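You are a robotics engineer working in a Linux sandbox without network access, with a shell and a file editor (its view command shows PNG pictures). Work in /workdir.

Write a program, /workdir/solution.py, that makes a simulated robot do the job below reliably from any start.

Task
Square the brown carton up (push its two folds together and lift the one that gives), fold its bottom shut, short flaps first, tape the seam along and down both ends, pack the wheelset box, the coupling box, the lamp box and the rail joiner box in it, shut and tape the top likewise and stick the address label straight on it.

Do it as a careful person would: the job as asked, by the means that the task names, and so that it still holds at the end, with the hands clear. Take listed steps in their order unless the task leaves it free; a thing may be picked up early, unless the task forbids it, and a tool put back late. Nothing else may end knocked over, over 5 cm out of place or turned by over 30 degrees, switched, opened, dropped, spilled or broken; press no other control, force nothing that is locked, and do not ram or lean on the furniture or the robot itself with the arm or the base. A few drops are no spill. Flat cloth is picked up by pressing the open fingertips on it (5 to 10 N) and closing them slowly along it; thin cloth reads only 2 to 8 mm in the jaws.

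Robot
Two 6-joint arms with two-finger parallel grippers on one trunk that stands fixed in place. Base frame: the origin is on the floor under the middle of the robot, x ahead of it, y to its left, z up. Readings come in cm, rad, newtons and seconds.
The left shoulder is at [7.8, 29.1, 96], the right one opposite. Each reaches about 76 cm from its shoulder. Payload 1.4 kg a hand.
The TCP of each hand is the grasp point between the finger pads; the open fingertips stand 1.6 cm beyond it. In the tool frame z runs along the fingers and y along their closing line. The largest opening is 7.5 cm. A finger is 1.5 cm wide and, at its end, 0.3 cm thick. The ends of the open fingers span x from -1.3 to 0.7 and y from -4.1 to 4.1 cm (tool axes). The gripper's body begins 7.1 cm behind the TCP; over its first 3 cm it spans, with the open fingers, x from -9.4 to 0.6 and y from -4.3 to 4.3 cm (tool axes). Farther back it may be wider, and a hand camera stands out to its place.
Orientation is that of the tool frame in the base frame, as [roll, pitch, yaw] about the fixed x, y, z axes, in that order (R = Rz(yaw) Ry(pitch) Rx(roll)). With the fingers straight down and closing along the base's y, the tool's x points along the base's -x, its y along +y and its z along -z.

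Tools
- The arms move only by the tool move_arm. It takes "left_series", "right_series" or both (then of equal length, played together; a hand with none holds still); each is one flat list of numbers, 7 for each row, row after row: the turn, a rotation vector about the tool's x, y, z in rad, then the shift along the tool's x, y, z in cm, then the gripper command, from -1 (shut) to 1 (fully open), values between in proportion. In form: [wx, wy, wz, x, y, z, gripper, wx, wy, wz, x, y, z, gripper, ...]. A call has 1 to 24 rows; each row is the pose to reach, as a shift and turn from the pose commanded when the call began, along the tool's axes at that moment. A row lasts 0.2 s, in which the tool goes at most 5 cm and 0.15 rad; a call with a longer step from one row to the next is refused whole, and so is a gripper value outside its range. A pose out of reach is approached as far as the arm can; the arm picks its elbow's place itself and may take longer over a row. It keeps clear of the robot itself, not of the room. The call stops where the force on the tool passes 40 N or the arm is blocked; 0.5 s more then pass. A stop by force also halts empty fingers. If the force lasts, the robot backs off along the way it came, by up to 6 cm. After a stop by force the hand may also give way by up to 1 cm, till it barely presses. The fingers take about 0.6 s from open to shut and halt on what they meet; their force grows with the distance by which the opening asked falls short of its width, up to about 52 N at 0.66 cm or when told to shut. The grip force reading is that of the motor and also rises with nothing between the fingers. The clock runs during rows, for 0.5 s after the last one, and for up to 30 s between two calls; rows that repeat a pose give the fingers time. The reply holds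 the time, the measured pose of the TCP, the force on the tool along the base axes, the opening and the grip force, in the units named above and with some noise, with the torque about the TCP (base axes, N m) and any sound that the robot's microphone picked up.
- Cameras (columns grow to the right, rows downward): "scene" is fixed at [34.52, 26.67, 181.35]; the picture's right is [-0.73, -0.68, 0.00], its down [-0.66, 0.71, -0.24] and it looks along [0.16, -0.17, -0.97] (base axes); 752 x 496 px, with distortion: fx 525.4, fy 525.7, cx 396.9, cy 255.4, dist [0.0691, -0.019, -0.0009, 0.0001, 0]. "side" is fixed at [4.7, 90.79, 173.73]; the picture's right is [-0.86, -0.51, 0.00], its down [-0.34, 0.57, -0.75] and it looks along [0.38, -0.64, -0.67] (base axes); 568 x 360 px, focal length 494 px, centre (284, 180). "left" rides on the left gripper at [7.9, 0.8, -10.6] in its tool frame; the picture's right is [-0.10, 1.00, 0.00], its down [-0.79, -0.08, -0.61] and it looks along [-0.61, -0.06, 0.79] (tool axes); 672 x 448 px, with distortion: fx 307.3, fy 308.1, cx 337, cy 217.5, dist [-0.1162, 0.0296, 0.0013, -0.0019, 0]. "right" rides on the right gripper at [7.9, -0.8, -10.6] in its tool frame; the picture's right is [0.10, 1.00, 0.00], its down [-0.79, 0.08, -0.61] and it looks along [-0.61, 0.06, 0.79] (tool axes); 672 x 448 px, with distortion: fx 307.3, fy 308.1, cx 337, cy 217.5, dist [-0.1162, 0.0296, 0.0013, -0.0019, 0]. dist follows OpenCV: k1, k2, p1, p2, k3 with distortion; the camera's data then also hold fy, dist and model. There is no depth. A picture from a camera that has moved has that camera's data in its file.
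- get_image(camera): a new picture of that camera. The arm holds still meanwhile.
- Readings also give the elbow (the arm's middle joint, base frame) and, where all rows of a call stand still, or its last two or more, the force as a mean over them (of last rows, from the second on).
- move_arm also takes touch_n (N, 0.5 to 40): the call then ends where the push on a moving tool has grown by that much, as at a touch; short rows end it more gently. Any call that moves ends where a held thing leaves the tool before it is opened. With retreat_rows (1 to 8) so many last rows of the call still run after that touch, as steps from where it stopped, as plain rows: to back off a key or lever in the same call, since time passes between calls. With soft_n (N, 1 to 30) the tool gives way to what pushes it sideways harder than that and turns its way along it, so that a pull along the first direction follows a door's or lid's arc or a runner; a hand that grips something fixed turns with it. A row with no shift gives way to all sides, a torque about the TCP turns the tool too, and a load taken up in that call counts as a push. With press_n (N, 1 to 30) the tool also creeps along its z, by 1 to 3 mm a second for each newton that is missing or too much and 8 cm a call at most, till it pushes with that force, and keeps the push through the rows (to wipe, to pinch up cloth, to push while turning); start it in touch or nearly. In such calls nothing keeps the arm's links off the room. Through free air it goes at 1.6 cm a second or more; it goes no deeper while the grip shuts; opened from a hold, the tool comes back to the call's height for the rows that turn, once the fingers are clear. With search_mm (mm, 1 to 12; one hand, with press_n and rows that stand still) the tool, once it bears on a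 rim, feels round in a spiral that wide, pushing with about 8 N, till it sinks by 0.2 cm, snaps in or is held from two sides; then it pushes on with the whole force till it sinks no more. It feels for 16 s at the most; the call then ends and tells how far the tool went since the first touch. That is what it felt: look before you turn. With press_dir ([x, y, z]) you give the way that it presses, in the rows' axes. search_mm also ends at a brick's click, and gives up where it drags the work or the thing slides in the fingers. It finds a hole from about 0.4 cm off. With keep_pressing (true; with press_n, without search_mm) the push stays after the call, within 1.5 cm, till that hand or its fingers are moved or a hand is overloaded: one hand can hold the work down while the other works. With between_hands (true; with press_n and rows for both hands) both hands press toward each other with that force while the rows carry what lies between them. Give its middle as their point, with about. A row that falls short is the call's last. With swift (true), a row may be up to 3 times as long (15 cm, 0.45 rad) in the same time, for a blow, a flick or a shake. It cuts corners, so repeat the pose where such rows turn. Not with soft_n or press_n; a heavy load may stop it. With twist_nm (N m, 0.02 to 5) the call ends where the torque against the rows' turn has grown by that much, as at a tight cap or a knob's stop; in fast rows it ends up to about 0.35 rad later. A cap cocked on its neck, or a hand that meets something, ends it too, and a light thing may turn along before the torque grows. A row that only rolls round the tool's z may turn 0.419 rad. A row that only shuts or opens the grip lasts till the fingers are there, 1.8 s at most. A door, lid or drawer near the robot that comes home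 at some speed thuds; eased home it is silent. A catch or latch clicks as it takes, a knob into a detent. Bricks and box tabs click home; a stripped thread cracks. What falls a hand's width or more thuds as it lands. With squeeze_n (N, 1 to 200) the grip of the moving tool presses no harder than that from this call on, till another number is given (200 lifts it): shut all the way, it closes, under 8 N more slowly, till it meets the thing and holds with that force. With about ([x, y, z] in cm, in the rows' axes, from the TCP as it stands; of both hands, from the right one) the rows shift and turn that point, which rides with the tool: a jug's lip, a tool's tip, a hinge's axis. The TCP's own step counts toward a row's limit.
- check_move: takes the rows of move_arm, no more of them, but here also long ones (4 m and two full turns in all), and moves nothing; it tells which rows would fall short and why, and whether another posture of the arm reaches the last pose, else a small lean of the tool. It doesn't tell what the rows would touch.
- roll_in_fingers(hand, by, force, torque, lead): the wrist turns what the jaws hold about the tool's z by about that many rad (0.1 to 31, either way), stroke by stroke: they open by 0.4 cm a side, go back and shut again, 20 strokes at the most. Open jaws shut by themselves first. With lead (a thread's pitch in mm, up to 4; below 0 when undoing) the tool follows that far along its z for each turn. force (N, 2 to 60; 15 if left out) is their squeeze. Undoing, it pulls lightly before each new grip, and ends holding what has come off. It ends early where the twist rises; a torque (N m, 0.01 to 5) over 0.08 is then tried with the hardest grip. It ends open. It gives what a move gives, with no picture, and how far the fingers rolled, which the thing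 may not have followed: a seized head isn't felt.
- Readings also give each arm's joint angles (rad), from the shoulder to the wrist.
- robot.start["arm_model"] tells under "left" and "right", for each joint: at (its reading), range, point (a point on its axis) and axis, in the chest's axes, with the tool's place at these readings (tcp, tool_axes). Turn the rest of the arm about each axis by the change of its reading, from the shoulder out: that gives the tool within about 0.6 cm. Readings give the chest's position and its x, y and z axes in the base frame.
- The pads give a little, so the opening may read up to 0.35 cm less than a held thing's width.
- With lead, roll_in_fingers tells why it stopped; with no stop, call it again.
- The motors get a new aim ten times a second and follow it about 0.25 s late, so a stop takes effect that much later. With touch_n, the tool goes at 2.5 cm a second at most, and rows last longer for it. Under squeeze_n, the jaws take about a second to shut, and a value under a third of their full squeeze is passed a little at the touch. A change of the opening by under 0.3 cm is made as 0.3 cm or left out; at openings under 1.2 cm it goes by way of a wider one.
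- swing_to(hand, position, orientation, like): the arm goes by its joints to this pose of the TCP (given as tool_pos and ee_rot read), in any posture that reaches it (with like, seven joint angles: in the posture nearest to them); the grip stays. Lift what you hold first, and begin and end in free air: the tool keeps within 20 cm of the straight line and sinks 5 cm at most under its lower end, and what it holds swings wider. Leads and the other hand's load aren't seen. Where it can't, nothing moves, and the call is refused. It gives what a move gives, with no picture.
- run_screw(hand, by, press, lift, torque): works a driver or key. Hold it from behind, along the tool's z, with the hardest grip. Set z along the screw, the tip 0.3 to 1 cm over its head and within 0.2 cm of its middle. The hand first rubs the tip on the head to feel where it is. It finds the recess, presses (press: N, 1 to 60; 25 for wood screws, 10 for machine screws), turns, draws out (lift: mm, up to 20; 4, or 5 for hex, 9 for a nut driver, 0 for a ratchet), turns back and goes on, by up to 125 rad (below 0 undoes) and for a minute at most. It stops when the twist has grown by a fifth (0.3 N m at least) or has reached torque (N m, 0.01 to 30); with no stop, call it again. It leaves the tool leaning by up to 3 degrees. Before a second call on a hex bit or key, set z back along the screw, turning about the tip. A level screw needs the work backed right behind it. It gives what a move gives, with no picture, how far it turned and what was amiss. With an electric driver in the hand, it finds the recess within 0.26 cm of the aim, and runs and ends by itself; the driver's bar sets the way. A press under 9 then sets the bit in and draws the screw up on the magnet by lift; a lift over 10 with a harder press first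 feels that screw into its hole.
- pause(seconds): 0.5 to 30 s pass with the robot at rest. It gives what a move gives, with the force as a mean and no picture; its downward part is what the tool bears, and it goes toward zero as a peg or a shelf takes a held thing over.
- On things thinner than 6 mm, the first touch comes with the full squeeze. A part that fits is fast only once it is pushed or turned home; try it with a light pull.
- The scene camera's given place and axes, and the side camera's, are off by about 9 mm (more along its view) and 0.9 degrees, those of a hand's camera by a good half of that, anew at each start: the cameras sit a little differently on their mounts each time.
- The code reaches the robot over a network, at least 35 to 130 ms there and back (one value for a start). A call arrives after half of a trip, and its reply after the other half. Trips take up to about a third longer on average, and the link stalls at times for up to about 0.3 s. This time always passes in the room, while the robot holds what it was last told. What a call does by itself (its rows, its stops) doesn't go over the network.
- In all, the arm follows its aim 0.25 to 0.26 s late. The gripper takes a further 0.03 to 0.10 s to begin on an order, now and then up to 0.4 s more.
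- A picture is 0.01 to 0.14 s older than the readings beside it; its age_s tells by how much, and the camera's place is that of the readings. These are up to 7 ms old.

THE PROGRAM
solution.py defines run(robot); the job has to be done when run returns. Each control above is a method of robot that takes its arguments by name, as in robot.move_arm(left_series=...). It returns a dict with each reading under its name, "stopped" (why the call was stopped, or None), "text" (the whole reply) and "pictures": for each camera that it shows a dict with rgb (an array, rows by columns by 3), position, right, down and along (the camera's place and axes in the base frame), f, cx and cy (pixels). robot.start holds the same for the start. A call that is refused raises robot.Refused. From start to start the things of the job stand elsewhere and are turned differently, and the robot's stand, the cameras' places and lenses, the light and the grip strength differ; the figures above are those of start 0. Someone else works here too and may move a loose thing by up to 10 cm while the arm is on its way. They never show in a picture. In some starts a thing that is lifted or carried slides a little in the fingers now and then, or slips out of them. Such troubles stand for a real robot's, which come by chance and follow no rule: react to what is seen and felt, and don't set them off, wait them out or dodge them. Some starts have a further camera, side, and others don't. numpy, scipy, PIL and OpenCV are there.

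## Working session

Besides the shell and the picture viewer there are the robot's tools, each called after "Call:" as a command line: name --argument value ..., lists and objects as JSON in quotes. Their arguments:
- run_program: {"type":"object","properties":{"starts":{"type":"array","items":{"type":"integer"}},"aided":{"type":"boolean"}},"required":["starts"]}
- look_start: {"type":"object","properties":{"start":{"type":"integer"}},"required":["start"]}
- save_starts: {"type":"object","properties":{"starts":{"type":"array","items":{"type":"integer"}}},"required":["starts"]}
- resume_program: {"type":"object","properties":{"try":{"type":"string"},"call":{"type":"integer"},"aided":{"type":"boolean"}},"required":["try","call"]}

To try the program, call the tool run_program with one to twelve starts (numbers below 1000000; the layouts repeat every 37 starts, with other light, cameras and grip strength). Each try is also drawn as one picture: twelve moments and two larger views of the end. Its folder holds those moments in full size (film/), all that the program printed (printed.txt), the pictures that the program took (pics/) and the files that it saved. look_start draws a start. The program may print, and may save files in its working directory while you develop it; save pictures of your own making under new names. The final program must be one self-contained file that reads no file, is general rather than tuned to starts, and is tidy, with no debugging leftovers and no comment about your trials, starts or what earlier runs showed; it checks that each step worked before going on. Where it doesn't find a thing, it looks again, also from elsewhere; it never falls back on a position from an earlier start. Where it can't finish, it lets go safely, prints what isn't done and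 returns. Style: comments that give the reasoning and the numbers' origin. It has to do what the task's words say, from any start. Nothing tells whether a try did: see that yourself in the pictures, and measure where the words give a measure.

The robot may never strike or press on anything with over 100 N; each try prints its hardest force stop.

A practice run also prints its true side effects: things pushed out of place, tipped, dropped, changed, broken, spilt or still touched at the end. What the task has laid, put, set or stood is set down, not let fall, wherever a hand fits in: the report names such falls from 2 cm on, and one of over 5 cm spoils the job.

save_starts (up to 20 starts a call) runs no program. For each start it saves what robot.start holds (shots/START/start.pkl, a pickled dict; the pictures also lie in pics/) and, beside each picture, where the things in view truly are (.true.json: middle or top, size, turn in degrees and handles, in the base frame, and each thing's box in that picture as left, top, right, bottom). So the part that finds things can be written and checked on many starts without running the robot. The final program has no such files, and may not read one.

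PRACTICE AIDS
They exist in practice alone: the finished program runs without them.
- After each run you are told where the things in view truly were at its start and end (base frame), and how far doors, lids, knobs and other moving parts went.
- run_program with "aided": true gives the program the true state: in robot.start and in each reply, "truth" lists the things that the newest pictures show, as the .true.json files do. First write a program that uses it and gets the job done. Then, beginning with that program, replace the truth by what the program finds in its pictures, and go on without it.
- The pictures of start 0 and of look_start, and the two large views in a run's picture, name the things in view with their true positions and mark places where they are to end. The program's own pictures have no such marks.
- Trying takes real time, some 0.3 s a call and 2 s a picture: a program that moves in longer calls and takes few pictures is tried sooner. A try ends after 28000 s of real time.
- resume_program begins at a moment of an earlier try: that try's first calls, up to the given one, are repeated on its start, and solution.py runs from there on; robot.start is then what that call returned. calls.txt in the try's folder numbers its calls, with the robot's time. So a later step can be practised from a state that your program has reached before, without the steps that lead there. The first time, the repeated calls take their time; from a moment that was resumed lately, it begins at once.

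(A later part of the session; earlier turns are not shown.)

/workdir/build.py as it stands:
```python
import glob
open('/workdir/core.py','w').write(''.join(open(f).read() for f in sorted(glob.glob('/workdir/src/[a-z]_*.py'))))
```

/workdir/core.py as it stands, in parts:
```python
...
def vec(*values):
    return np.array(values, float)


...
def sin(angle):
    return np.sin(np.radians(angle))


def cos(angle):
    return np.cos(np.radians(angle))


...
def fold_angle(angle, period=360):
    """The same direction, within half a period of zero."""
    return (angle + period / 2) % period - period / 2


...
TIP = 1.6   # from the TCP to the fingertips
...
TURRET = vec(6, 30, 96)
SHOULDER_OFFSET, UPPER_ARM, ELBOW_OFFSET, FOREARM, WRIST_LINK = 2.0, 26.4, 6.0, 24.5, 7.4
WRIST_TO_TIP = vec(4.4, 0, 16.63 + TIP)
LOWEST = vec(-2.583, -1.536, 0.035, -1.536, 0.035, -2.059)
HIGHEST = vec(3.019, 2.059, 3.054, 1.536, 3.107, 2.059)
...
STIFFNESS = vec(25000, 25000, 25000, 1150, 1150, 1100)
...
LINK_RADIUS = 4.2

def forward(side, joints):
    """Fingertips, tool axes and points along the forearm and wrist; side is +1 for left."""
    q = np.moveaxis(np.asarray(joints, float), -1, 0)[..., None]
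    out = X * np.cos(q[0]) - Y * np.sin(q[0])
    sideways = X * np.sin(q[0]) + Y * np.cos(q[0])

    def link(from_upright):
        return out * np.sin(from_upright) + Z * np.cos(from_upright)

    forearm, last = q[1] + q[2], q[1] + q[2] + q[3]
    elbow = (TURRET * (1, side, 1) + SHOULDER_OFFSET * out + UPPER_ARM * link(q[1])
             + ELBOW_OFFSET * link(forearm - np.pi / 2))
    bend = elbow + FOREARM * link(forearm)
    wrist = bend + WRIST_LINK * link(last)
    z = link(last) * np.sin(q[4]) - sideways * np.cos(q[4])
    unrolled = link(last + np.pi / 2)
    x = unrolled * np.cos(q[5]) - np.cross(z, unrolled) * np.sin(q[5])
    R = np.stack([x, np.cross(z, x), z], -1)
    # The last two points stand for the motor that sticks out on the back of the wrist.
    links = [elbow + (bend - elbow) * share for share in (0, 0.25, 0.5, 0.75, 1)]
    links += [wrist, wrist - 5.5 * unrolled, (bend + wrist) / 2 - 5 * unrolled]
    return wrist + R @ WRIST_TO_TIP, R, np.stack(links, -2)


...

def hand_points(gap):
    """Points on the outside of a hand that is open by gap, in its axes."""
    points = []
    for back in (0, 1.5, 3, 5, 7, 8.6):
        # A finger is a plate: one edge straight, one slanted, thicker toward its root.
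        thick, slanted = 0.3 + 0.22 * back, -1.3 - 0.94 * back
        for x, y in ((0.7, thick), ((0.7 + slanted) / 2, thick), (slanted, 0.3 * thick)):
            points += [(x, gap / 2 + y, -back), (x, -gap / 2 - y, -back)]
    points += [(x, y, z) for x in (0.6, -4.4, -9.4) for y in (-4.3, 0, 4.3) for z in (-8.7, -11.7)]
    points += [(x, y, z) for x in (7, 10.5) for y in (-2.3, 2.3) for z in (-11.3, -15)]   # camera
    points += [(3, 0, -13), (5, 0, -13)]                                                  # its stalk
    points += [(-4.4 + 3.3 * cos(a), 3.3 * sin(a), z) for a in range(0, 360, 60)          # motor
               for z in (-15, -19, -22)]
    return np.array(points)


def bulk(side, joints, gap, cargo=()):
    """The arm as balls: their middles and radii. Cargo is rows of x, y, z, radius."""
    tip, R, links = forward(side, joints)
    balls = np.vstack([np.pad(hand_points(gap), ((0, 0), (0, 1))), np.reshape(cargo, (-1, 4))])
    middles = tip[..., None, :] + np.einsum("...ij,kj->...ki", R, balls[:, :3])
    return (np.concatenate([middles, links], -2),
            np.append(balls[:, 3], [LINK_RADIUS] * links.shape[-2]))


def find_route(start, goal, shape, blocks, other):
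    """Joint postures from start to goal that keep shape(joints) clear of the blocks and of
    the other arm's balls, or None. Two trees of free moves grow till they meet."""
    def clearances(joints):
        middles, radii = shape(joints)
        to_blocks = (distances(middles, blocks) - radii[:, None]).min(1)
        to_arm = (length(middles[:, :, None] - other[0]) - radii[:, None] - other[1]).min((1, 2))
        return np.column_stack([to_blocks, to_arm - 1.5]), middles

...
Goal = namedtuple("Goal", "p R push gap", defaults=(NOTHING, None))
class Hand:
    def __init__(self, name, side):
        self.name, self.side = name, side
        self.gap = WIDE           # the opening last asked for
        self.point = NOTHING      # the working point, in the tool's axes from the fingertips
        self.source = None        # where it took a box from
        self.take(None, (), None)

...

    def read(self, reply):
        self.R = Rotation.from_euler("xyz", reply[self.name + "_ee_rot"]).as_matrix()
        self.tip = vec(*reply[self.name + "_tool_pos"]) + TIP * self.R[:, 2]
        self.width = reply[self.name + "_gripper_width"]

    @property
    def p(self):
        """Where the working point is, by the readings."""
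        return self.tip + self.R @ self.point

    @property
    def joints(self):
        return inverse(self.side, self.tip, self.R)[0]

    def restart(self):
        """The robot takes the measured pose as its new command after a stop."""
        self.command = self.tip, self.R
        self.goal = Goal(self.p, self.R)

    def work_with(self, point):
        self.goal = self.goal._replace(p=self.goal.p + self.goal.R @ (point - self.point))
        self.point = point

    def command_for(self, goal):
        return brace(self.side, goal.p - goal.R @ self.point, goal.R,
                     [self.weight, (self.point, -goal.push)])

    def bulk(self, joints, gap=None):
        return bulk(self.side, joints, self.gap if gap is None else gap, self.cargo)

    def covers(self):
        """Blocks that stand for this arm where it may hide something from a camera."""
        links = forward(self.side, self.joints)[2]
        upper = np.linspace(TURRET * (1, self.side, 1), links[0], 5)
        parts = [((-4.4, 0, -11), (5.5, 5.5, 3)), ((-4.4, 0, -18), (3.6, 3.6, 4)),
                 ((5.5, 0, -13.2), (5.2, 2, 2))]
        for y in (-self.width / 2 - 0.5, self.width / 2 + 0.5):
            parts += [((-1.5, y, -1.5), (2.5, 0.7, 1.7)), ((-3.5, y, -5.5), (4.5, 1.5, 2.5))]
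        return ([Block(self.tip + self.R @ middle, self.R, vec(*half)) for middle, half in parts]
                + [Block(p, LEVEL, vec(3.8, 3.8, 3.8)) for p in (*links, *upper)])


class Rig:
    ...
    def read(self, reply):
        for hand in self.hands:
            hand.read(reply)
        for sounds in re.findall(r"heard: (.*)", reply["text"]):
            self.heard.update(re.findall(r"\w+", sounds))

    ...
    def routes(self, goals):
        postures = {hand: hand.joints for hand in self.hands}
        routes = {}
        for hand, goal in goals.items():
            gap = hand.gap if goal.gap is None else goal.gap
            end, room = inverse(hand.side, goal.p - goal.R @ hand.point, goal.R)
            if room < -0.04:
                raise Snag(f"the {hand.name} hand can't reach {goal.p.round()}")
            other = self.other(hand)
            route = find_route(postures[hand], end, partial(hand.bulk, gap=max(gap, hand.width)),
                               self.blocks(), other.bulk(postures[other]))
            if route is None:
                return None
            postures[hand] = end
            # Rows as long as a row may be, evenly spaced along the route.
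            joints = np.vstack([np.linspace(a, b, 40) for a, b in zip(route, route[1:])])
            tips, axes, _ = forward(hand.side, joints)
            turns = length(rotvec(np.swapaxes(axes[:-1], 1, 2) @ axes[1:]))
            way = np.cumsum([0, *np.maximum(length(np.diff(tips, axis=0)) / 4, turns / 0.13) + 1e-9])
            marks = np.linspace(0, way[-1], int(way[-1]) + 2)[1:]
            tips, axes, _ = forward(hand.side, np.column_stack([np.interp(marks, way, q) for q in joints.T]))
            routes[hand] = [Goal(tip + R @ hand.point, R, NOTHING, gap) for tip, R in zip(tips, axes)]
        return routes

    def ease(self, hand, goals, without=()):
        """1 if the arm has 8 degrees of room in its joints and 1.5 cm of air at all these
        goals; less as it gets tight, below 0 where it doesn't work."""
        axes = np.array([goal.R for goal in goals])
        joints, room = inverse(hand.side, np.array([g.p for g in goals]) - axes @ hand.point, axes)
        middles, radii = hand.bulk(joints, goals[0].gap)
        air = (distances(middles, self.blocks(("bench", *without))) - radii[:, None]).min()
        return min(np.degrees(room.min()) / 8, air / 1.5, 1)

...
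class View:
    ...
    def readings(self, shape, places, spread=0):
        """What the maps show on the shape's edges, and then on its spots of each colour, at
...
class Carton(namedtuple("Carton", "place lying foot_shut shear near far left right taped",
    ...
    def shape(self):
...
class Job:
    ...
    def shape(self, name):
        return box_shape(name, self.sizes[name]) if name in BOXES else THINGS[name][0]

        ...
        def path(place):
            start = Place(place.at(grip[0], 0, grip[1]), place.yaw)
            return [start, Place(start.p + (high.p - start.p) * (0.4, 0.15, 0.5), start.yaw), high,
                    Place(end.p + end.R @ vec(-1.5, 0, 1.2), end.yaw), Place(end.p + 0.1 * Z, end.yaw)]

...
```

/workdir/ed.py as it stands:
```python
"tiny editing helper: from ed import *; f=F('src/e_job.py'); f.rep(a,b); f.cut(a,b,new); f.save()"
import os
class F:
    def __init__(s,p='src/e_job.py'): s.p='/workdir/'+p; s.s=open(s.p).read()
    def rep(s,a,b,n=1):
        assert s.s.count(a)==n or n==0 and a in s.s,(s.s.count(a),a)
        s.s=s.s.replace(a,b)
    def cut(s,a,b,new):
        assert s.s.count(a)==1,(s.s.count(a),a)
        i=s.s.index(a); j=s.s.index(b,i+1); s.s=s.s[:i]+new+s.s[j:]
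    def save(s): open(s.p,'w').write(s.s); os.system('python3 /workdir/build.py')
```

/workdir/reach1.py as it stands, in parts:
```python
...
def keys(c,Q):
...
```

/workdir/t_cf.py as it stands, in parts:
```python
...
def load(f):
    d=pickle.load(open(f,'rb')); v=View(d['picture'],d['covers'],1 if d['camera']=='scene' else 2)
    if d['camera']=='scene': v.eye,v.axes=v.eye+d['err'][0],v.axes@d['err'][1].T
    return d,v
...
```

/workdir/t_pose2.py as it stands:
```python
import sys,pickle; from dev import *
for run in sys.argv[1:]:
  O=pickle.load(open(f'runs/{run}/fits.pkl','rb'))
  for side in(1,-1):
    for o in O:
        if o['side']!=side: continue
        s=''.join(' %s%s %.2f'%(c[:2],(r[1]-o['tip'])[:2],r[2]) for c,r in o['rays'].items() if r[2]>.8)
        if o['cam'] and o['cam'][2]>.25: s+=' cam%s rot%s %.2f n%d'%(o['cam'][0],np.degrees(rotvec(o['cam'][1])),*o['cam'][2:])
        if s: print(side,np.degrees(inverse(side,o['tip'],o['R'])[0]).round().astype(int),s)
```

```bash
cd /workdir && cat x3.py && python3 t_pose3.py 078_start5 078_start20 078_start7 078_start22 && python3 t_pose2.py 078_start20 && cat t_cf.py
```

```text
"true hand poses: pictures at many postures"
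from dev import *
def run(robot):
    tap=Tap(robot); job=Job(tap); rig=job.rig
    rig.obstacles = {"bench": [Block(vec(100, 0, BENCH - 20), LEVEL, vec(73, 200, 20))],"trunk": [Block(vec(0, 0, 66.5), LEVEL, vec(15, 45, 20))],
                     "card": [Block(vec(80, 25, 95), LEVEL, vec(15, 27, 15))],"unseen": [Block(vec(65, 0, BENCH), LEVEL, vec(35, 70, 9))]}
    rng=np.random.default_rng(1); data=[]
    def snap(cams):
        d={k:tap.last[k] for k in tap.last if k.startswith(('left_','right_'))}; d['pics']={}; d['hands']={h.name:(h.tip,h.R,h.width) for h in rig.hands}; d['covers']=job.left.covers()+job.right.covers()
        for c in cams:
            try: d['pics'][c]=tap.get_image(camera=c)['pictures'][c]
            except robot.Refused: pass
        d['truth']=dict(tap.T); data.append(d)
    job.rest(); snap(('scene','side'))
    while len(data)<27:
        goals={}
        for h in rig.hands:
            while True:
                g=Goal(vec(rng.uniform(36,55),rng.uniform(12,45) if h.side>0 else rng.uniform(-25,5),rng.uniform(92,103)),aim(-h.side*rng.uniform(-30,85),rng.uniform(10,88),rng.uniform(-180,180)),gap=0)
                q,m=inverse(h.side,g.p,g.R)
                if m>.1:
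                    mid,rad=h.bulk(q,0)
                    if (distances(mid,rig.blocks())-rad[:,None]).min()>2.5 and mid[:,0][:-8].min()>20: break
            goals[h]=g
        try: rig.travel(goals); rig.pause(.5)
        except Snag as e: continue
        snap(('scene','side','left','right'))
    pickle.dump(data,open('poses.pkl','wb'))
start5 1 dq [-0.7  -1.21 -0.49 -1.21 -0.83  0.23] mount [0.03 0.25 0.14] [0.02 0.85 0.03] 
      tips n15 1.41->0.54 (max 1.22) cam n9 1.03->0.67 rot 2.39->0.90 tip err mean [0.44 0.24 1.46] max [0.76 0.62 1.86]
start5 -1 dq [ 1.28  1.69 -1.5   3.53  1.46  0.58] mount [ 0.28  0.74 -0.07] [-0.32 -0.69 -0.08] 
      tips n2 1.27->0.51 (max 0.64) cam n22 1.18->0.59 rot 3.59->0.79 tip err mean [-0.21 -0.7  -0.86] max [0.73 1.18 1.81]
start20 1 dq [-0.01 -1.45  1.09 -2.25 -0.26 -2.13] mount [-0.27 -0.02  0.26] [-0.25 -0.41  0.1 ] 
      tips n9 1.17->0.25 (max 0.90) cam n13 1.03->0.51 rot 4.01->0.68 tip err mean [ 0.11 -0.05  0.79] max [0.5  0.42 1.41]
start20 -1 dq [ 0.18 -0.31 -0.78  0.22 -0.2   0.24] mount [-0.51  0.05  1.  ] [ 0.35 -0.74 -0.14] 
      tips n16 0.87->0.29 (max 1.02) cam n21 0.92->0.72 rot 1.83->0.72 tip err mean [ 0.3  -0.09  0.65] max [0.4  0.24 0.78]
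start7 1 dq [-0.51 -0.73  0.18  0.4  -1.21 -3.91] mount [-0.07  0.15  0.17] [ 0.26  0.07 -0.05] 
      tips n10 0.73->0.40 (max 0.80) cam n18 1.35->0.74 rot 3.65->0.82 tip err mean [-0.24  0.13  0.3 ] max [0.53 0.42 0.63]
start7 -1 dq [ 0.18 -1.02 -1.08  2.09  0.51  0.5 ] mount [0.47 0.35 0.76] [-0.13 -0.38 -0.13] 
      tips n11 1.35->0.42 (max 0.69) cam n23 0.83->0.83 rot 0.82->0.44 tip err mean [-0.26 -0.13  0.98] max [0.54 0.33 1.2 ]
start22 1 dq [ 0.75 -0.07  0.54 -0.08  2.01 -4.82] mount [-0.03  0.54 -0.15] [0.51 0.1  0.02] 
      tips n12 0.65->0.27 (max 0.55) cam n13 1.73->0.49 rot 5.41->0.50 tip err mean [-0.11  0.15 -0.41] max [0.73 0.61 0.94]
start22 -1 dq [-0.24  1.84 -2.78  4.96 -1.44  3.04] mount [-0.34  0.23  1.34] [ 0.39 -0.13 -0.18] 
      tips n8 0.67->0.25 (max 0.89) cam n22 1.69->0.54 rot 5.10->0.42 tip err mean [-0.27 -0.48 -0.63] max [1.06 1.09 1.87]
1 [ 18   3 125  -9 131  33]  si[-0.8 -1.2] 0.94
1 [ -4   8 122  15  41 104]  sc[-0.8  0.1] 1.01 cam[-0.6  1.2 -1.4] rot[-0.9 -2.7 -1.5] 0.38 n151
1 [ -1 -12 136  -4  24 -38]  sc[-0.7  1.2] 0.96 cam[1.8 1.1 1.5] rot[-0.6  3.5 -0.4] 0.38 n120
1 [ -13    0  140  -30   80 -107]  cam[-0.8 -1.5  2.8] rot[ 4.3 -0.6 -1.1] 0.52 n193
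1 [ 23  29  71  61 114  20]  cam[-0.3 -0.9 -0.8] rot[ 2.6 -2.3 -2.3] 0.45 n228
1 [ 20   0 128 -10  91 -15]  cam[-0.8  0.6  1.1] rot[ 1.  -2.7 -0.7] 0.43 n419
1 [ 19 -10 121  34  97  38]  cam[-0.8  1.1 -0.4] rot[ 0.9 -3.5 -3. ] 0.41 n386
1 [-18   8 117  51  50  88]  cam[-1.2 -0.2 -0.4] rot[ 2.2 -3.6 -1.9] 0.43 n262
1 [ -5  13 112 -11  48  30]  sc[-0.7  0.5] 1.00
1 [ -6   0 141 -32  82 -92]  si[-1.  -1.5] 1.04 cam[-0.8 -1.1  1.9] rot[ 2.4 -1.3 -0.3] 0.50 n233
1 [  10  -15  132   35   76 -111]  cam[-0.4 -0.7  0.6] rot[-0.3 -3.  -2. ] 0.44 n776
1 [-13  -7 115  36  64  -5]  cam[-0.4  0.1  0.4] rot[ 2.  -3.4 -0.9] 0.44 n530
1 [ 36  20  79  73 103 -91]  cam[-0.5 -0.2 -0.5] rot[-2.5 -1.4 -2.2] 0.44 n467
1 [  8 -15 126  24  74   0]  cam[-0.1 -0.3  0.3] rot[ 1.2 -3.7 -1.1] 0.42 n764
1 [ -2  23 110 -24  26  42]  sc[-0.8  0.1] 1.05
1 [ 13  11  90  46 100  30]  cam[-0.5 -0.2 -1.1] rot[ 3.4 -3.5 -2.3] 0.51 n185
1 [ 16   0 105  47 104  -4]  cam[ 0.1  0.2 -0.2] rot[ 0.2 -2.9 -2.1] 0.42 n521
1 [-21  -6 130  -2  71  97]  cam[-1.4 -0.6  0.2] rot[ 4.  -1.5 -1.3] 0.51 n187
1 [ -8  15  91  51  97 107]  cam[-1.1  0.7  1.9] rot[-1.8 -0.6 -2.9] 0.50 n204
1 [-32  37  66  55  26 -38]  sc[-0.4  0.9] 0.94 cam[ 4.  -1.6 -4.3] rot[-3.6  4.4 -3.4] 0.42 n148
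1 [ -37    8  156  -56   26 -112]  sc[-1.3  0.3] 1.00 cam[-1.8 -0.3  1.6] rot[ 1.8 -3.6 -0.9] 0.46 n257
1 [ 16  15  87  42 102 -25]  cam[0.1 0.1 0.1] rot[ 0.2 -2.6 -2.2] 0.44 n447
1 [-29 -15 140  12  51  79]  cam[-1.6 -1.2  0.3] rot[ 5.6 -1.9 -0.6] 0.45 n209
1 [-23 -11 147 -30  79  96]  si[-1.5 -0.8] 1.03
1 [-20 -15 137  15  49  16]  cam[-0.5  0.5 -0.1] rot[ 2.6 -3.8 -1. ] 0.47 n325
-1 [-36  29  71  60  85 -48]  cam[ 0.6  0.6 -0.2] rot[-0.7 -1.4 -0.7] 0.44 n589
-1 [-21  -8 122  17  96  96]  si[-0.7 -1.2] 0.96 cam[-0.4  0.9 -0.5] rot[ 0.8 -1.   0.6] 0.41 n334
-1 [ 22   3 131   2 159 -35]  sc[-0.4 -0.3] 1.00 si[-0.6 -1.7] 1.07 cam[0.4 0.2 0. ] rot[-0.9 -0.9 -1. ] 0.50 n511
-1 [ -8   8  96  38  78 -81]  cam[ 0.1 -0.5 -0.1] rot[-1.  -0.9 -0.7] 0.52 n465
-1 [-25  -8 135  -4 115 -10]  cam[-2.   1.3  0.9] rot[-0.4 -1.9 -3.4] 0.44 n345
-1 [-38  17  88  33  72 -67]  si[-1.  -2.1] 0.97 cam[ 0.2 -0.3 -0.3] rot[-0.7 -1.7 -0.3] 0.48 n413
-1 [ -21   16  115    5  118 -101]  si[-0.5 -0.7] 0.82
-1 [-55   6 109  12  54 -68]  si[-0.7 -0.5] 1.04 cam[ 0.1 -0.2 -0.1] rot[-0.6 -1.6 -0.2] 0.46 n372
-1 [-39  16 102  24  79 -22]  cam[0.1 0.9 0.1] rot[-0.2 -1.8 -0.5] 0.40 n437
-1 [-47   3 114  12  99  47]  si[-0.5 -1. ] 1.03 cam[ 1.7 -0.2  2.9] rot[-1.4  0.5  2.4] 0.43 n328
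-1 [ -3   3 121  36 128 -90]  si[-0.6 -2.1] 1.04 cam[-0.8 -0.4 -1.9] rot[-0.9 -2.7  0.2] 0.43 n225
-1 [  2  18  98  48 149 102]  si[-0.5 -1.9] 1.03 cam[ 0.3  1.6 -0.1] rot[ 0.5 -1.1  1.4] 0.42 n437
-1 [-48  11  93  53  68  75]  cam[-0.8  0.6 -1.3] rot[ 1.5 -1.6  0.7] 0.42 n351
-1 [-23  16 105  23 127 -31]  si[-0.1 -0.6] 0.96 cam[-0.1  0.1 -0.7] rot[ 0.5 -1.5 -1.1] 0.40 n377
-1 [-31 -10 123  28  98  72]  si[-1.2 -2.7] 0.94 cam[-0.5  1.  -0.8] rot[ 1.3 -1.8  0. ] 0.44 n315
-1 [-19  22  82  47 107  33]  cam[ 0.2  0.8 -0.8] rot[ 0.9 -2.  -0.1] 0.40 n391
-1 [ -30   11  142  -51   95 -108]  si[-0.5 -1.6] 0.94
-1 [-34  43  57  63  62  44]  cam[ 1.6 -2.4 -1.9] rot[ 2.9  6.7 -4.1] 0.30 n152
-1 [  -3   -7  131   31  119 -103]  si[-1.  -3.2] 1.00 cam[-0.2  0.4 -0.8] rot[-2.2 -0.7 -0.5] 0.49 n427
-1 [-33 -18 134   8  80  -8]  si[-0.4 -0.8] 0.93 cam[0.2 0.7 0.6] rot[ 0.1 -1.5 -0.8] 0.44 n465
-1 [-34   5 115  22  95 -95]  si[-0.  -0.6] 0.94 cam[ 2.1 -0.1  0.7] rot[-0.4  3.  -1. ] 0.36 n139
-1 [-23   4 108  16  81 -55]  si[-0.7 -1.5] 1.07 cam[ 0.4 -0.2  0.4] rot[-0.1 -1.1 -0.7] 0.53 n373
-1 [  8  20  79  79 118 -35]  cam[ 0.3 -0.4 -0.8] rot[-1.1 -1.   0.1] 0.49 n374
-1 [-21  23  73  65  88   1]  cam[0.6 0.5 0. ] rot[-0.2 -1.3 -0.1] 0.47 n658
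-1 [-33  -3 101  51  79  61]  cam[-0.5  1.1 -1. ] rot[ 0.9 -2.  -0.1] 0.37 n210
-1 [  6  25  96  44 162  -3]  sc[-0.4 -0.4] 1.08 si[-0.3 -1. ] 1.06 cam[0.3 0.1 0.4] rot[-1.  -0.8  0.3] 0.43 n367
"carton fits on saved looks: t_cf.py glob..."
import sys,glob,pickle; from dev import *
from PIL import Image,ImageDraw
def load(f):
    d=pickle.load(open(f,'rb')); v=View(d['picture'],d['covers'],1 if d['camera']=='scene' else 2)
    if d['camera']=='scene': v.eye,v.axes=v.eye+d['err'][0],v.axes@d['err'][1].T
    return d,v
def draw(v,cs,out='v/m.png',k=3,crop=None):
    im=Image.fromarray(v.rgb).resize((v.rgb.shape[1]*k,v.rgb.shape[0]*k),Image.LANCZOS); D=ImageDraw.Draw(im); U=[]
    for (sh,pl),col in zip(cs,('red','lime','cyan')):
        p=np.vstack(sh.points); p=p[~hidden(p,pl.local(v.eye),sh.blocks)]
        for u in (v.pixels(p@pl.R.T+pl.p)+.5)*k: D.ellipse([*(u-1),*(u+1)],fill=col); U.append(u)
    U=np.array(U); im=im.crop([*(U.min(0)-60),*(U.max(0)+60)])
    if out: im.save(out)
    return im
if __name__=='__main__':
  d,v=load('runs/073_start31/look_215.pkl'); c=d['carton']; t=true_carton(d['truth'],c)[0]
  for taped in (False,True):
    c=c._replace(taped=taped); f,s=c.fit(v,(),3,10); print(taped,brief(f),s,v.polish(c.shape(),t.place))
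  draw(v,[(c.shape(),f.place),(c.shape(),t.place)])
```

```bash
cd /workdir
cat > t_show.py <<'E'
import sys,pickle; from dev import *
from PIL import Image
D=pickle.load(open(f'runs/{sys.argv[1]}/poses.pkl','rb'))
ims=[Image.fromarray(D[int(i)]['pics'][c]).resize((560,370)) for i in sys.argv[2:] for c in('scene','left','right')]
m=Image.new('RGB',(560*3,370*len(ims)//3))
for k,i in enumerate(ims): m.paste(i,(k%3*560,k//3*370))
m.save('v/m.png')
E
python3 t_show.py 078_start20 11 14; cat fake.py
```

```text
"""Dry run: ideal arms, truth for sight, no contacts. Finds reach and route troubles."""
import sys, time, core, util, traceback, warnings; warnings.simplefilter("ignore")
from core import *
np.set_printoptions(precision=1,suppress=True,linewidth=200)
class Fake:
    def __init__(s,st): s.start=st; s.r=dict(st); s.n=0; s.rows=0; s.worst=(9,)
    def pause(s,seconds): return s.r
    def move_arm(s,**kw):
        s.n+=1; r=s.r; r['text']='heard: rip, rip, rip, rip, rip, snap'; r['stopped']=None
        for h,side in(('left',1),('right',-1)):
            if h+'_series' not in kw: continue
            rows=np.reshape(kw[h+'_series'],(-1,7)); p0=vec(*r[h+'_tool_pos']); R0=Rotation.from_euler('xyz',r[h+'_ee_rot']).as_matrix(); s.rows+=len(rows)
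            assert length(np.diff(rows[:,3:6],axis=0,prepend=0)).max()<5
            for w in rows:
                p,R=p0+R0@w[3:6],R0@turn(w[:3]); q,m=inverse(side,p+1.6*R[:,2],R)
                k=np.minimum(q-LOWEST,HIGHEST-q)
                s.worst=min(s.worst,(round(float(m),2),h[0],'D' if k.min()>m+1e-6 else 'J%d'%(k.argmin()+1),[f.name for f in traceback.extract_stack() if f.name not in('send','move','go','move_arm','<module>','shift')][-1]))
            r[h+'_tool_pos']=p; r[h+'_ee_rot']=Rotation.from_matrix(R).as_euler('xyz'); r[h+'_gripper_width']=3.75*(w[6]+1)
        return r
class Dry(Job):
    def look(s,camera='scene'): return View(s.robot.start['pictures']['scene'])
    def calibrate(s):
        for poses in SHOWING: s.rig.travel({hand: Goal(vec(x, y, 93), aim(azimuth, 68, 90 * hand.side), gap=0) for hand, (x, y, azimuth) in zip(s.rig.hands, poses)})
    def spot(s,view,name,guesses,reach,swing):
        if name in s.places: return True
        shape=s.shape(name); s.note(name,max((view.find(shape,g,reach,swing) for g in guesses),key=lambda f:f[1])[0]); return True
    def search(s,name): s.rest()
    def reach_for(s,name,goals_of,camera): s.rig.travel(goals_of(s.places[name])); s.what=name; return s.places[name]
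    def see_carton(s,*a): s.rest()
    def approach(s,goals_of): s.rig.travel(goals_of(s.carton.place)); s.what='flap'; return s.carton.place
def feel(s,goals,**k): s.move({h:[g] for h,g in goals.items()}); return 0
Rig.feel=feel; g0=Rig.grip; c0=Rig.choose
def grip(s,hand,gap,**k):
    g0(s,hand,gap,**k)
    if gap==0: hand.width=BOXES[job.what][1][1] if job.what in BOXES else 2.2 if job.what=='gun' else .27
def choose(s,hand,styles,goals_of,without=()):
    st=c0(s,hand,styles,goals_of,without); e=s.ease(hand,goals_of(st),without)
    if e<.5: notes.append('%s:%s ease %.1f'%(traceback.extract_stack()[-2].name,hand.name[0],e))
    return st
Carton.mended=lambda s,v:s; Rig.grip=grip; Rig.choose=choose
core.Hand.command_for=lambda s,goal:(goal.p-goal.R@s.point,goal.R)
for n in map(int,sys.argv[1:]):
    r=Fake(util.load(n)); job=Dry(r); t0=time.time(); notes=[]
    for k,(name,step) in enumerate(job.steps()):
        r.worst=(9,)
        try: step()
        except Snag as e: notes.append(f'FAIL {name}: {e} {[f.name+str(f.lineno) for f in traceback.extract_tb(e.__traceback__)[1:4]]}'); break
        if r.worst[0]<.03: notes.append(f'[{k}]{r.worst}')
    print(n,'calls',r.n,'rows',r.rows,'%.0fs'%(time.time()-t0),*notes,flush=True)Traceback (most recent call last):
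  File "/workdir/t_show.py", line 4, in <module>
    ims=[Image.fromarray(D[int(i)]['pics'][c]).resize((560,370)) for i in sys.argv[2:] for c in('scene','left','right')]
         ~~~~~~~~~~~~~~~^^^^^^^^^^^^^^^^^^^^^^
    arr = obj.__array_interface__
          ^^^^^^^^^^^^^^^^^^^^^^^
AttributeError: 'dict' object has no attribute '__array_interface__'
```

View /workdir/v/m.png

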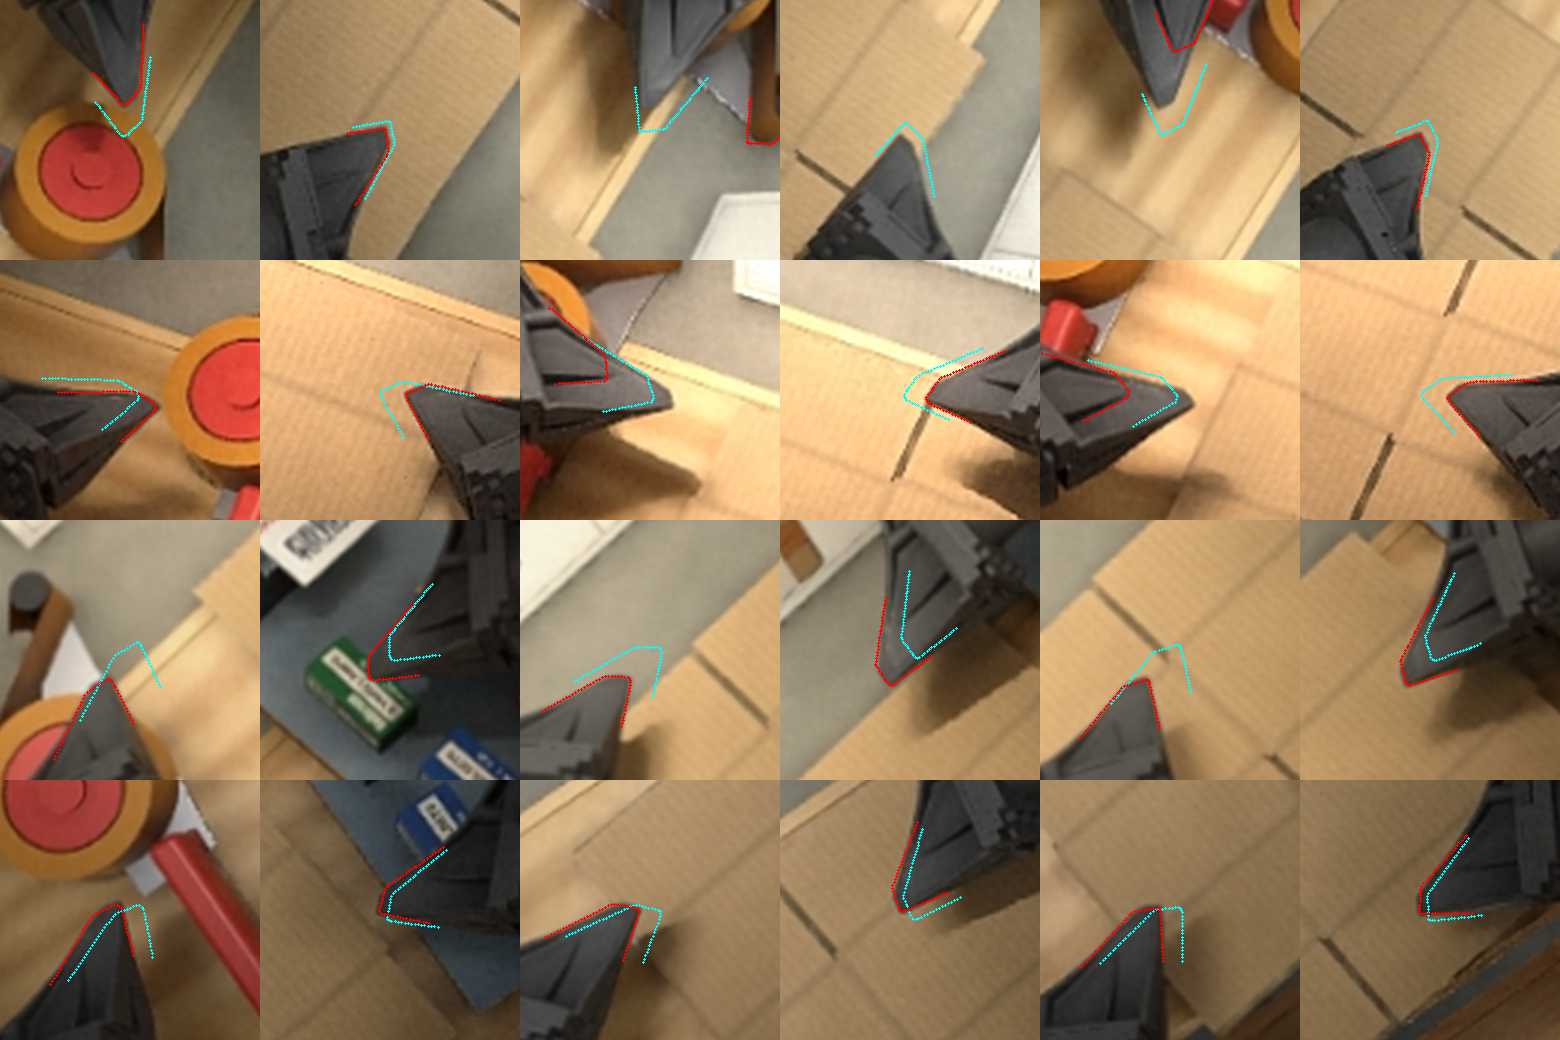

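```bash
cd /workdir && sed -i "s/\['pics'\]\[c\])/['pics'][c]['rgb'])/" t_show.py && python3 t_show.py 078_start20 11 14
```

```text
(no output)
```

View /workdir/v/m.png

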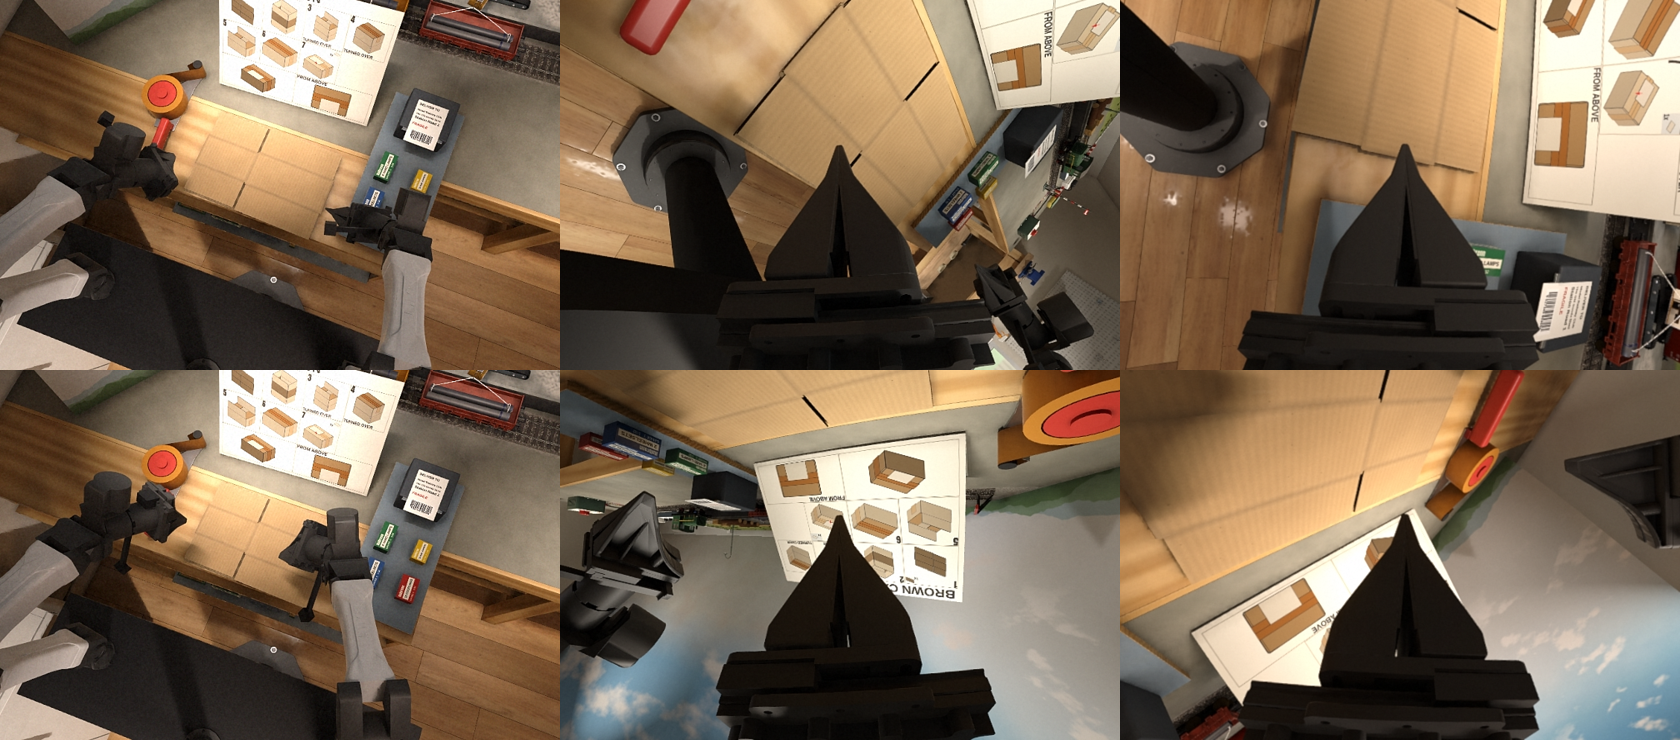

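```bash
cd /workdir && cp -r src src_bak_ctx7 && cat > /tmp/e1.py <<'E'
from ed import *
f=F('src/b_arm.py')
f.cut('def forward(side, joints):','def hand_points(gap):','''class Arm(namedtuple("Arm", "side zero", defaults=(np.zeros(6),))):
    """Side is +1 for left. Zero is the true angle of each joint when it reads nought."""

    def forward(self, joints):
        """Fingertips, tool axes and points along the forearm and wrist."""
        q = np.moveaxis(joints + self.zero, -1, 0)[..., None]
        out = X * np.cos(q[0]) - Y * np.sin(q[0])
        sideways = X * np.sin(q[0]) + Y * np.cos(q[0])

        def link(from_upright):
            return out * np.sin(from_upright) + Z * np.cos(from_upright)

        forearm, last = q[1] + q[2], q[1] + q[2] + q[3]
        elbow = (TURRET * (1, self.side, 1) + SHOULDER_OFFSET * out + UPPER_ARM * link(q[1])
                 + ELBOW_OFFSET * link(forearm - np.pi / 2))
        bend = elbow + FOREARM * link(forearm)
        wrist = bend + WRIST_LINK * link(last)
        z = link(last) * np.sin(q[4]) - sideways * np.cos(q[4])
        unrolled = link(last + np.pi / 2)
        x = unrolled * np.cos(q[5]) - np.cross(z, unrolled) * np.sin(q[5])
        R = np.stack([x, np.cross(z, x), z], -1)
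        # The last two points stand for the motor that sticks out on the back of the wrist.
        links = [elbow + (bend - elbow) * share for share in (0, 0.25, 0.5, 0.75, 1)]
        links += [wrist, wrist - 5.5 * unrolled, (bend + wrist) / 2 - 5 * unrolled]
        return wrist + R @ WRIST_TO_TIP, R, np.stack(links, -2)

    def inverse(self, tip, R):
        """Joint angles for a pose, and how many rad of room are left (below zero: out of reach)."""
        x, z = R[..., 0], R[..., 2]
        wrist = tip - R @ WRIST_TO_TIP - TURRET * (1, self.side, 1)
        azimuth = np.arctan2(wrist[..., 1], wrist[..., 0])
        c, s = np.cos(azimuth), np.sin(azimuth)
        last = np.arctan2(z[..., 0] * c + z[..., 1] * s, z[..., 2])
        sideways = np.arccos(np.clip(z[..., 0] * s - z[..., 1] * c, -1, 1))
        out = np.hypot(wrist[..., 0], wrist[..., 1]) - SHOULDER_OFFSET - WRIST_LINK * np.sin(last)
        up = wrist[..., 2] - WRIST_LINK * np.cos(last)
        span, lower = np.hypot(out, up), np.hypot(ELBOW_OFFSET, FOREARM)
        bend = np.arccos(np.clip((span**2 - UPPER_ARM**2 - lower**2) / (2 * UPPER_ARM * lower), -1, 1))
        shoulder = np.arctan2(out, up) - np.arctan2(lower * np.sin(bend), UPPER_ARM + lower * np.cos(bend))
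        elbow = bend + np.arctan2(ELBOW_OFFSET, FOREARM)
        unrolled = np.stack([np.cos(last) * c, np.cos(last) * s, -np.sin(last)], -1)
        roll = np.arctan2((np.cross(x, unrolled) * z).sum(-1), (x * unrolled).sum(-1))
        pitch = fold_angle(last - shoulder - elbow, 2 * np.pi)
        joints = np.stack([-azimuth, shoulder, elbow, pitch, sideways, roll], -1) - self.zero
        room = np.minimum(joints - LOWEST, HIGHEST - joints).min(-1)
        # The arm is stretched at 51.6 cm; the last centimetre is of no use.
        return joints, np.minimum(room, (50.5 - span) * 0.08)

    def brace(self, joints, loads):
        """The angles to command so that the soft joints, bent by the loads, come to the
        given ones. A load is a point in the tool's axes and the force that acts on it."""
        tips, axes, _ = self.forward(np.vstack([joints, joints + 1e-4 * np.eye(6)]))
        work = sum((tips + axes @ point) @ force for point, force in loads)
        return joints - (work[1:] - work[0]) / 1e-4 / STIFFNESS

    def bulk(self, joints, gap, cargo=()):
        """The arm as balls: their middles and radii. Cargo is rows of x, y, z, radius."""
        tip, R, links = self.forward(joints)
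        balls = np.vstack([np.pad(hand_points(gap), ((0, 0), (0, 1))), np.reshape(cargo, (-1, 4))])
        middles = tip[..., None, :] + np.einsum("...ij,kj->...ki", R, balls[:, :3])
        return (np.concatenate([middles, links], -2),
                np.append(balls[:, 3], [LINK_RADIUS] * links.shape[-2]))


''')
f.cut('def bulk(side, joints, gap, cargo=()):','def find_route','')
f.save()
f=F('src/c_rig.py')
f.rep('''        self.name, self.side = name, side
''','''        self.name, self.side = name, side
        self.arm = Arm(side)      # as it truly is, once it has been calibrated
        self.nominal = Arm(side)  # as the robot takes it to be
''')
f.cut('    def read(self, reply):\n        self.R =','    def work_with','''    def read(self, reply):
        R = Rotation.from_euler("xyz", reply[self.name + "_ee_rot"]).as_matrix()
        self.reading = vec(*reply[self.name + "_tool_pos"]) + TIP * R[:, 2], R
        self.joints = self.nominal.inverse(*self.reading)[0]
        self.tip, self.R = self.arm.forward(self.joints)[:2]
        self.width = reply[self.name + "_gripper_width"]

    @property
    def p(self):
        """Where the working point is, by the readings."""
        return self.tip + self.R @ self.point

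    def restart(self):
        """The robot takes the measured pose as its new command after a stop."""
        self.command = self.reading
        self.goal = Goal(self.p, self.R)

    def joints_for(self, goal):
        return self.arm.inverse(goal.p - goal.R @ self.point, goal.R)

''')
f.cut('    def command_for','    def covers','''    def command_for(self, goal):
        joints = self.arm.brace(self.joints_for(goal)[0], [self.weight, (self.point, -goal.push)])
        return self.nominal.forward(joints)[:2]

    def bulk(self, joints, gap=None):
        return self.arm.bulk(joints, self.gap if gap is None else gap, self.cargo)

''')
f.rep('forward(self.side, self.joints)','self.arm.forward(self.joints)')
f.rep('inverse(hand.side, goal.p - goal.R @ hand.point, goal.R)','hand.joints_for(goal)')
f.rep('forward(hand.side, ','hand.arm.forward(',2)
f.rep('''        axes = np.array([goal.R for goal in goals])
        joints, room = inverse(hand.side, np.array([g.p for g in goals]) - axes @ hand.point, axes)
''','''        joints, room = hand.joints_for(Goal(np.array([g.p for g in goals]), np.array([g.R for g in goals])))
''')
f.save()
E
python3 /tmp/e1.py; grep -n "forward(\|inverse(" src/*.py | grep -v "def \|self\.\|arm\."; python3 - <<'E'
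import pickle,numpy as np,sys
sys.path.insert(0,'/workdir')
from core import *
D=pickle.load(open('/workdir/runs/078_start20/poses.pkl','rb'))
np.set_printoptions(precision=3,suppress=True)
for d in D[:6]:
    for nm,s in(('left',1),('right',-1)):
        t,R,w=d['hands'][nm]; q=Arm(s).inverse(t,R)[0]; print(nm,q-np.delete(vec(*d[nm+'_joint angles']),2))
print(D[1]['pics']['left'].keys())
E
```

```text
left [-0.     0.001 -0.001  0.001  0.001  0.001]
right [ 1.647 -0.001  0.001 -0.001  0.     0.02 ]
left [ 0.     0.    -0.001 -0.001  0.002 -0.   ]
right [-1.26  -0.001 -0.001  0.    -0.165 -1.672]
left [-0.    -0.001 -0.001  0.001 -0.001 -0.   ]
right [-0.719  0.001 -0.     0.001  0.207  3.358]
left [-0.001 -0.001  0.002 -0.001  0.001  0.   ]
right [ 0.76   0.001  0.    -0.     2.394 -1.228]
left [ 0.     0.     0.001 -0.001  0.002  0.001]
right [-0.282 -0.001 -0.    -0.001 -0.416 -2.821]
left [ 0.001  0.    -0.001  0.002 -0.     0.001]
right [-0.861 -0.     0.    -0.001  0.862 -0.346]
dict_keys(['position', 'right', 'down', 'along', 'f', 'cx', 'cy', 'fy', 'dist', 'model', 'age_s', 'rgb'])
```

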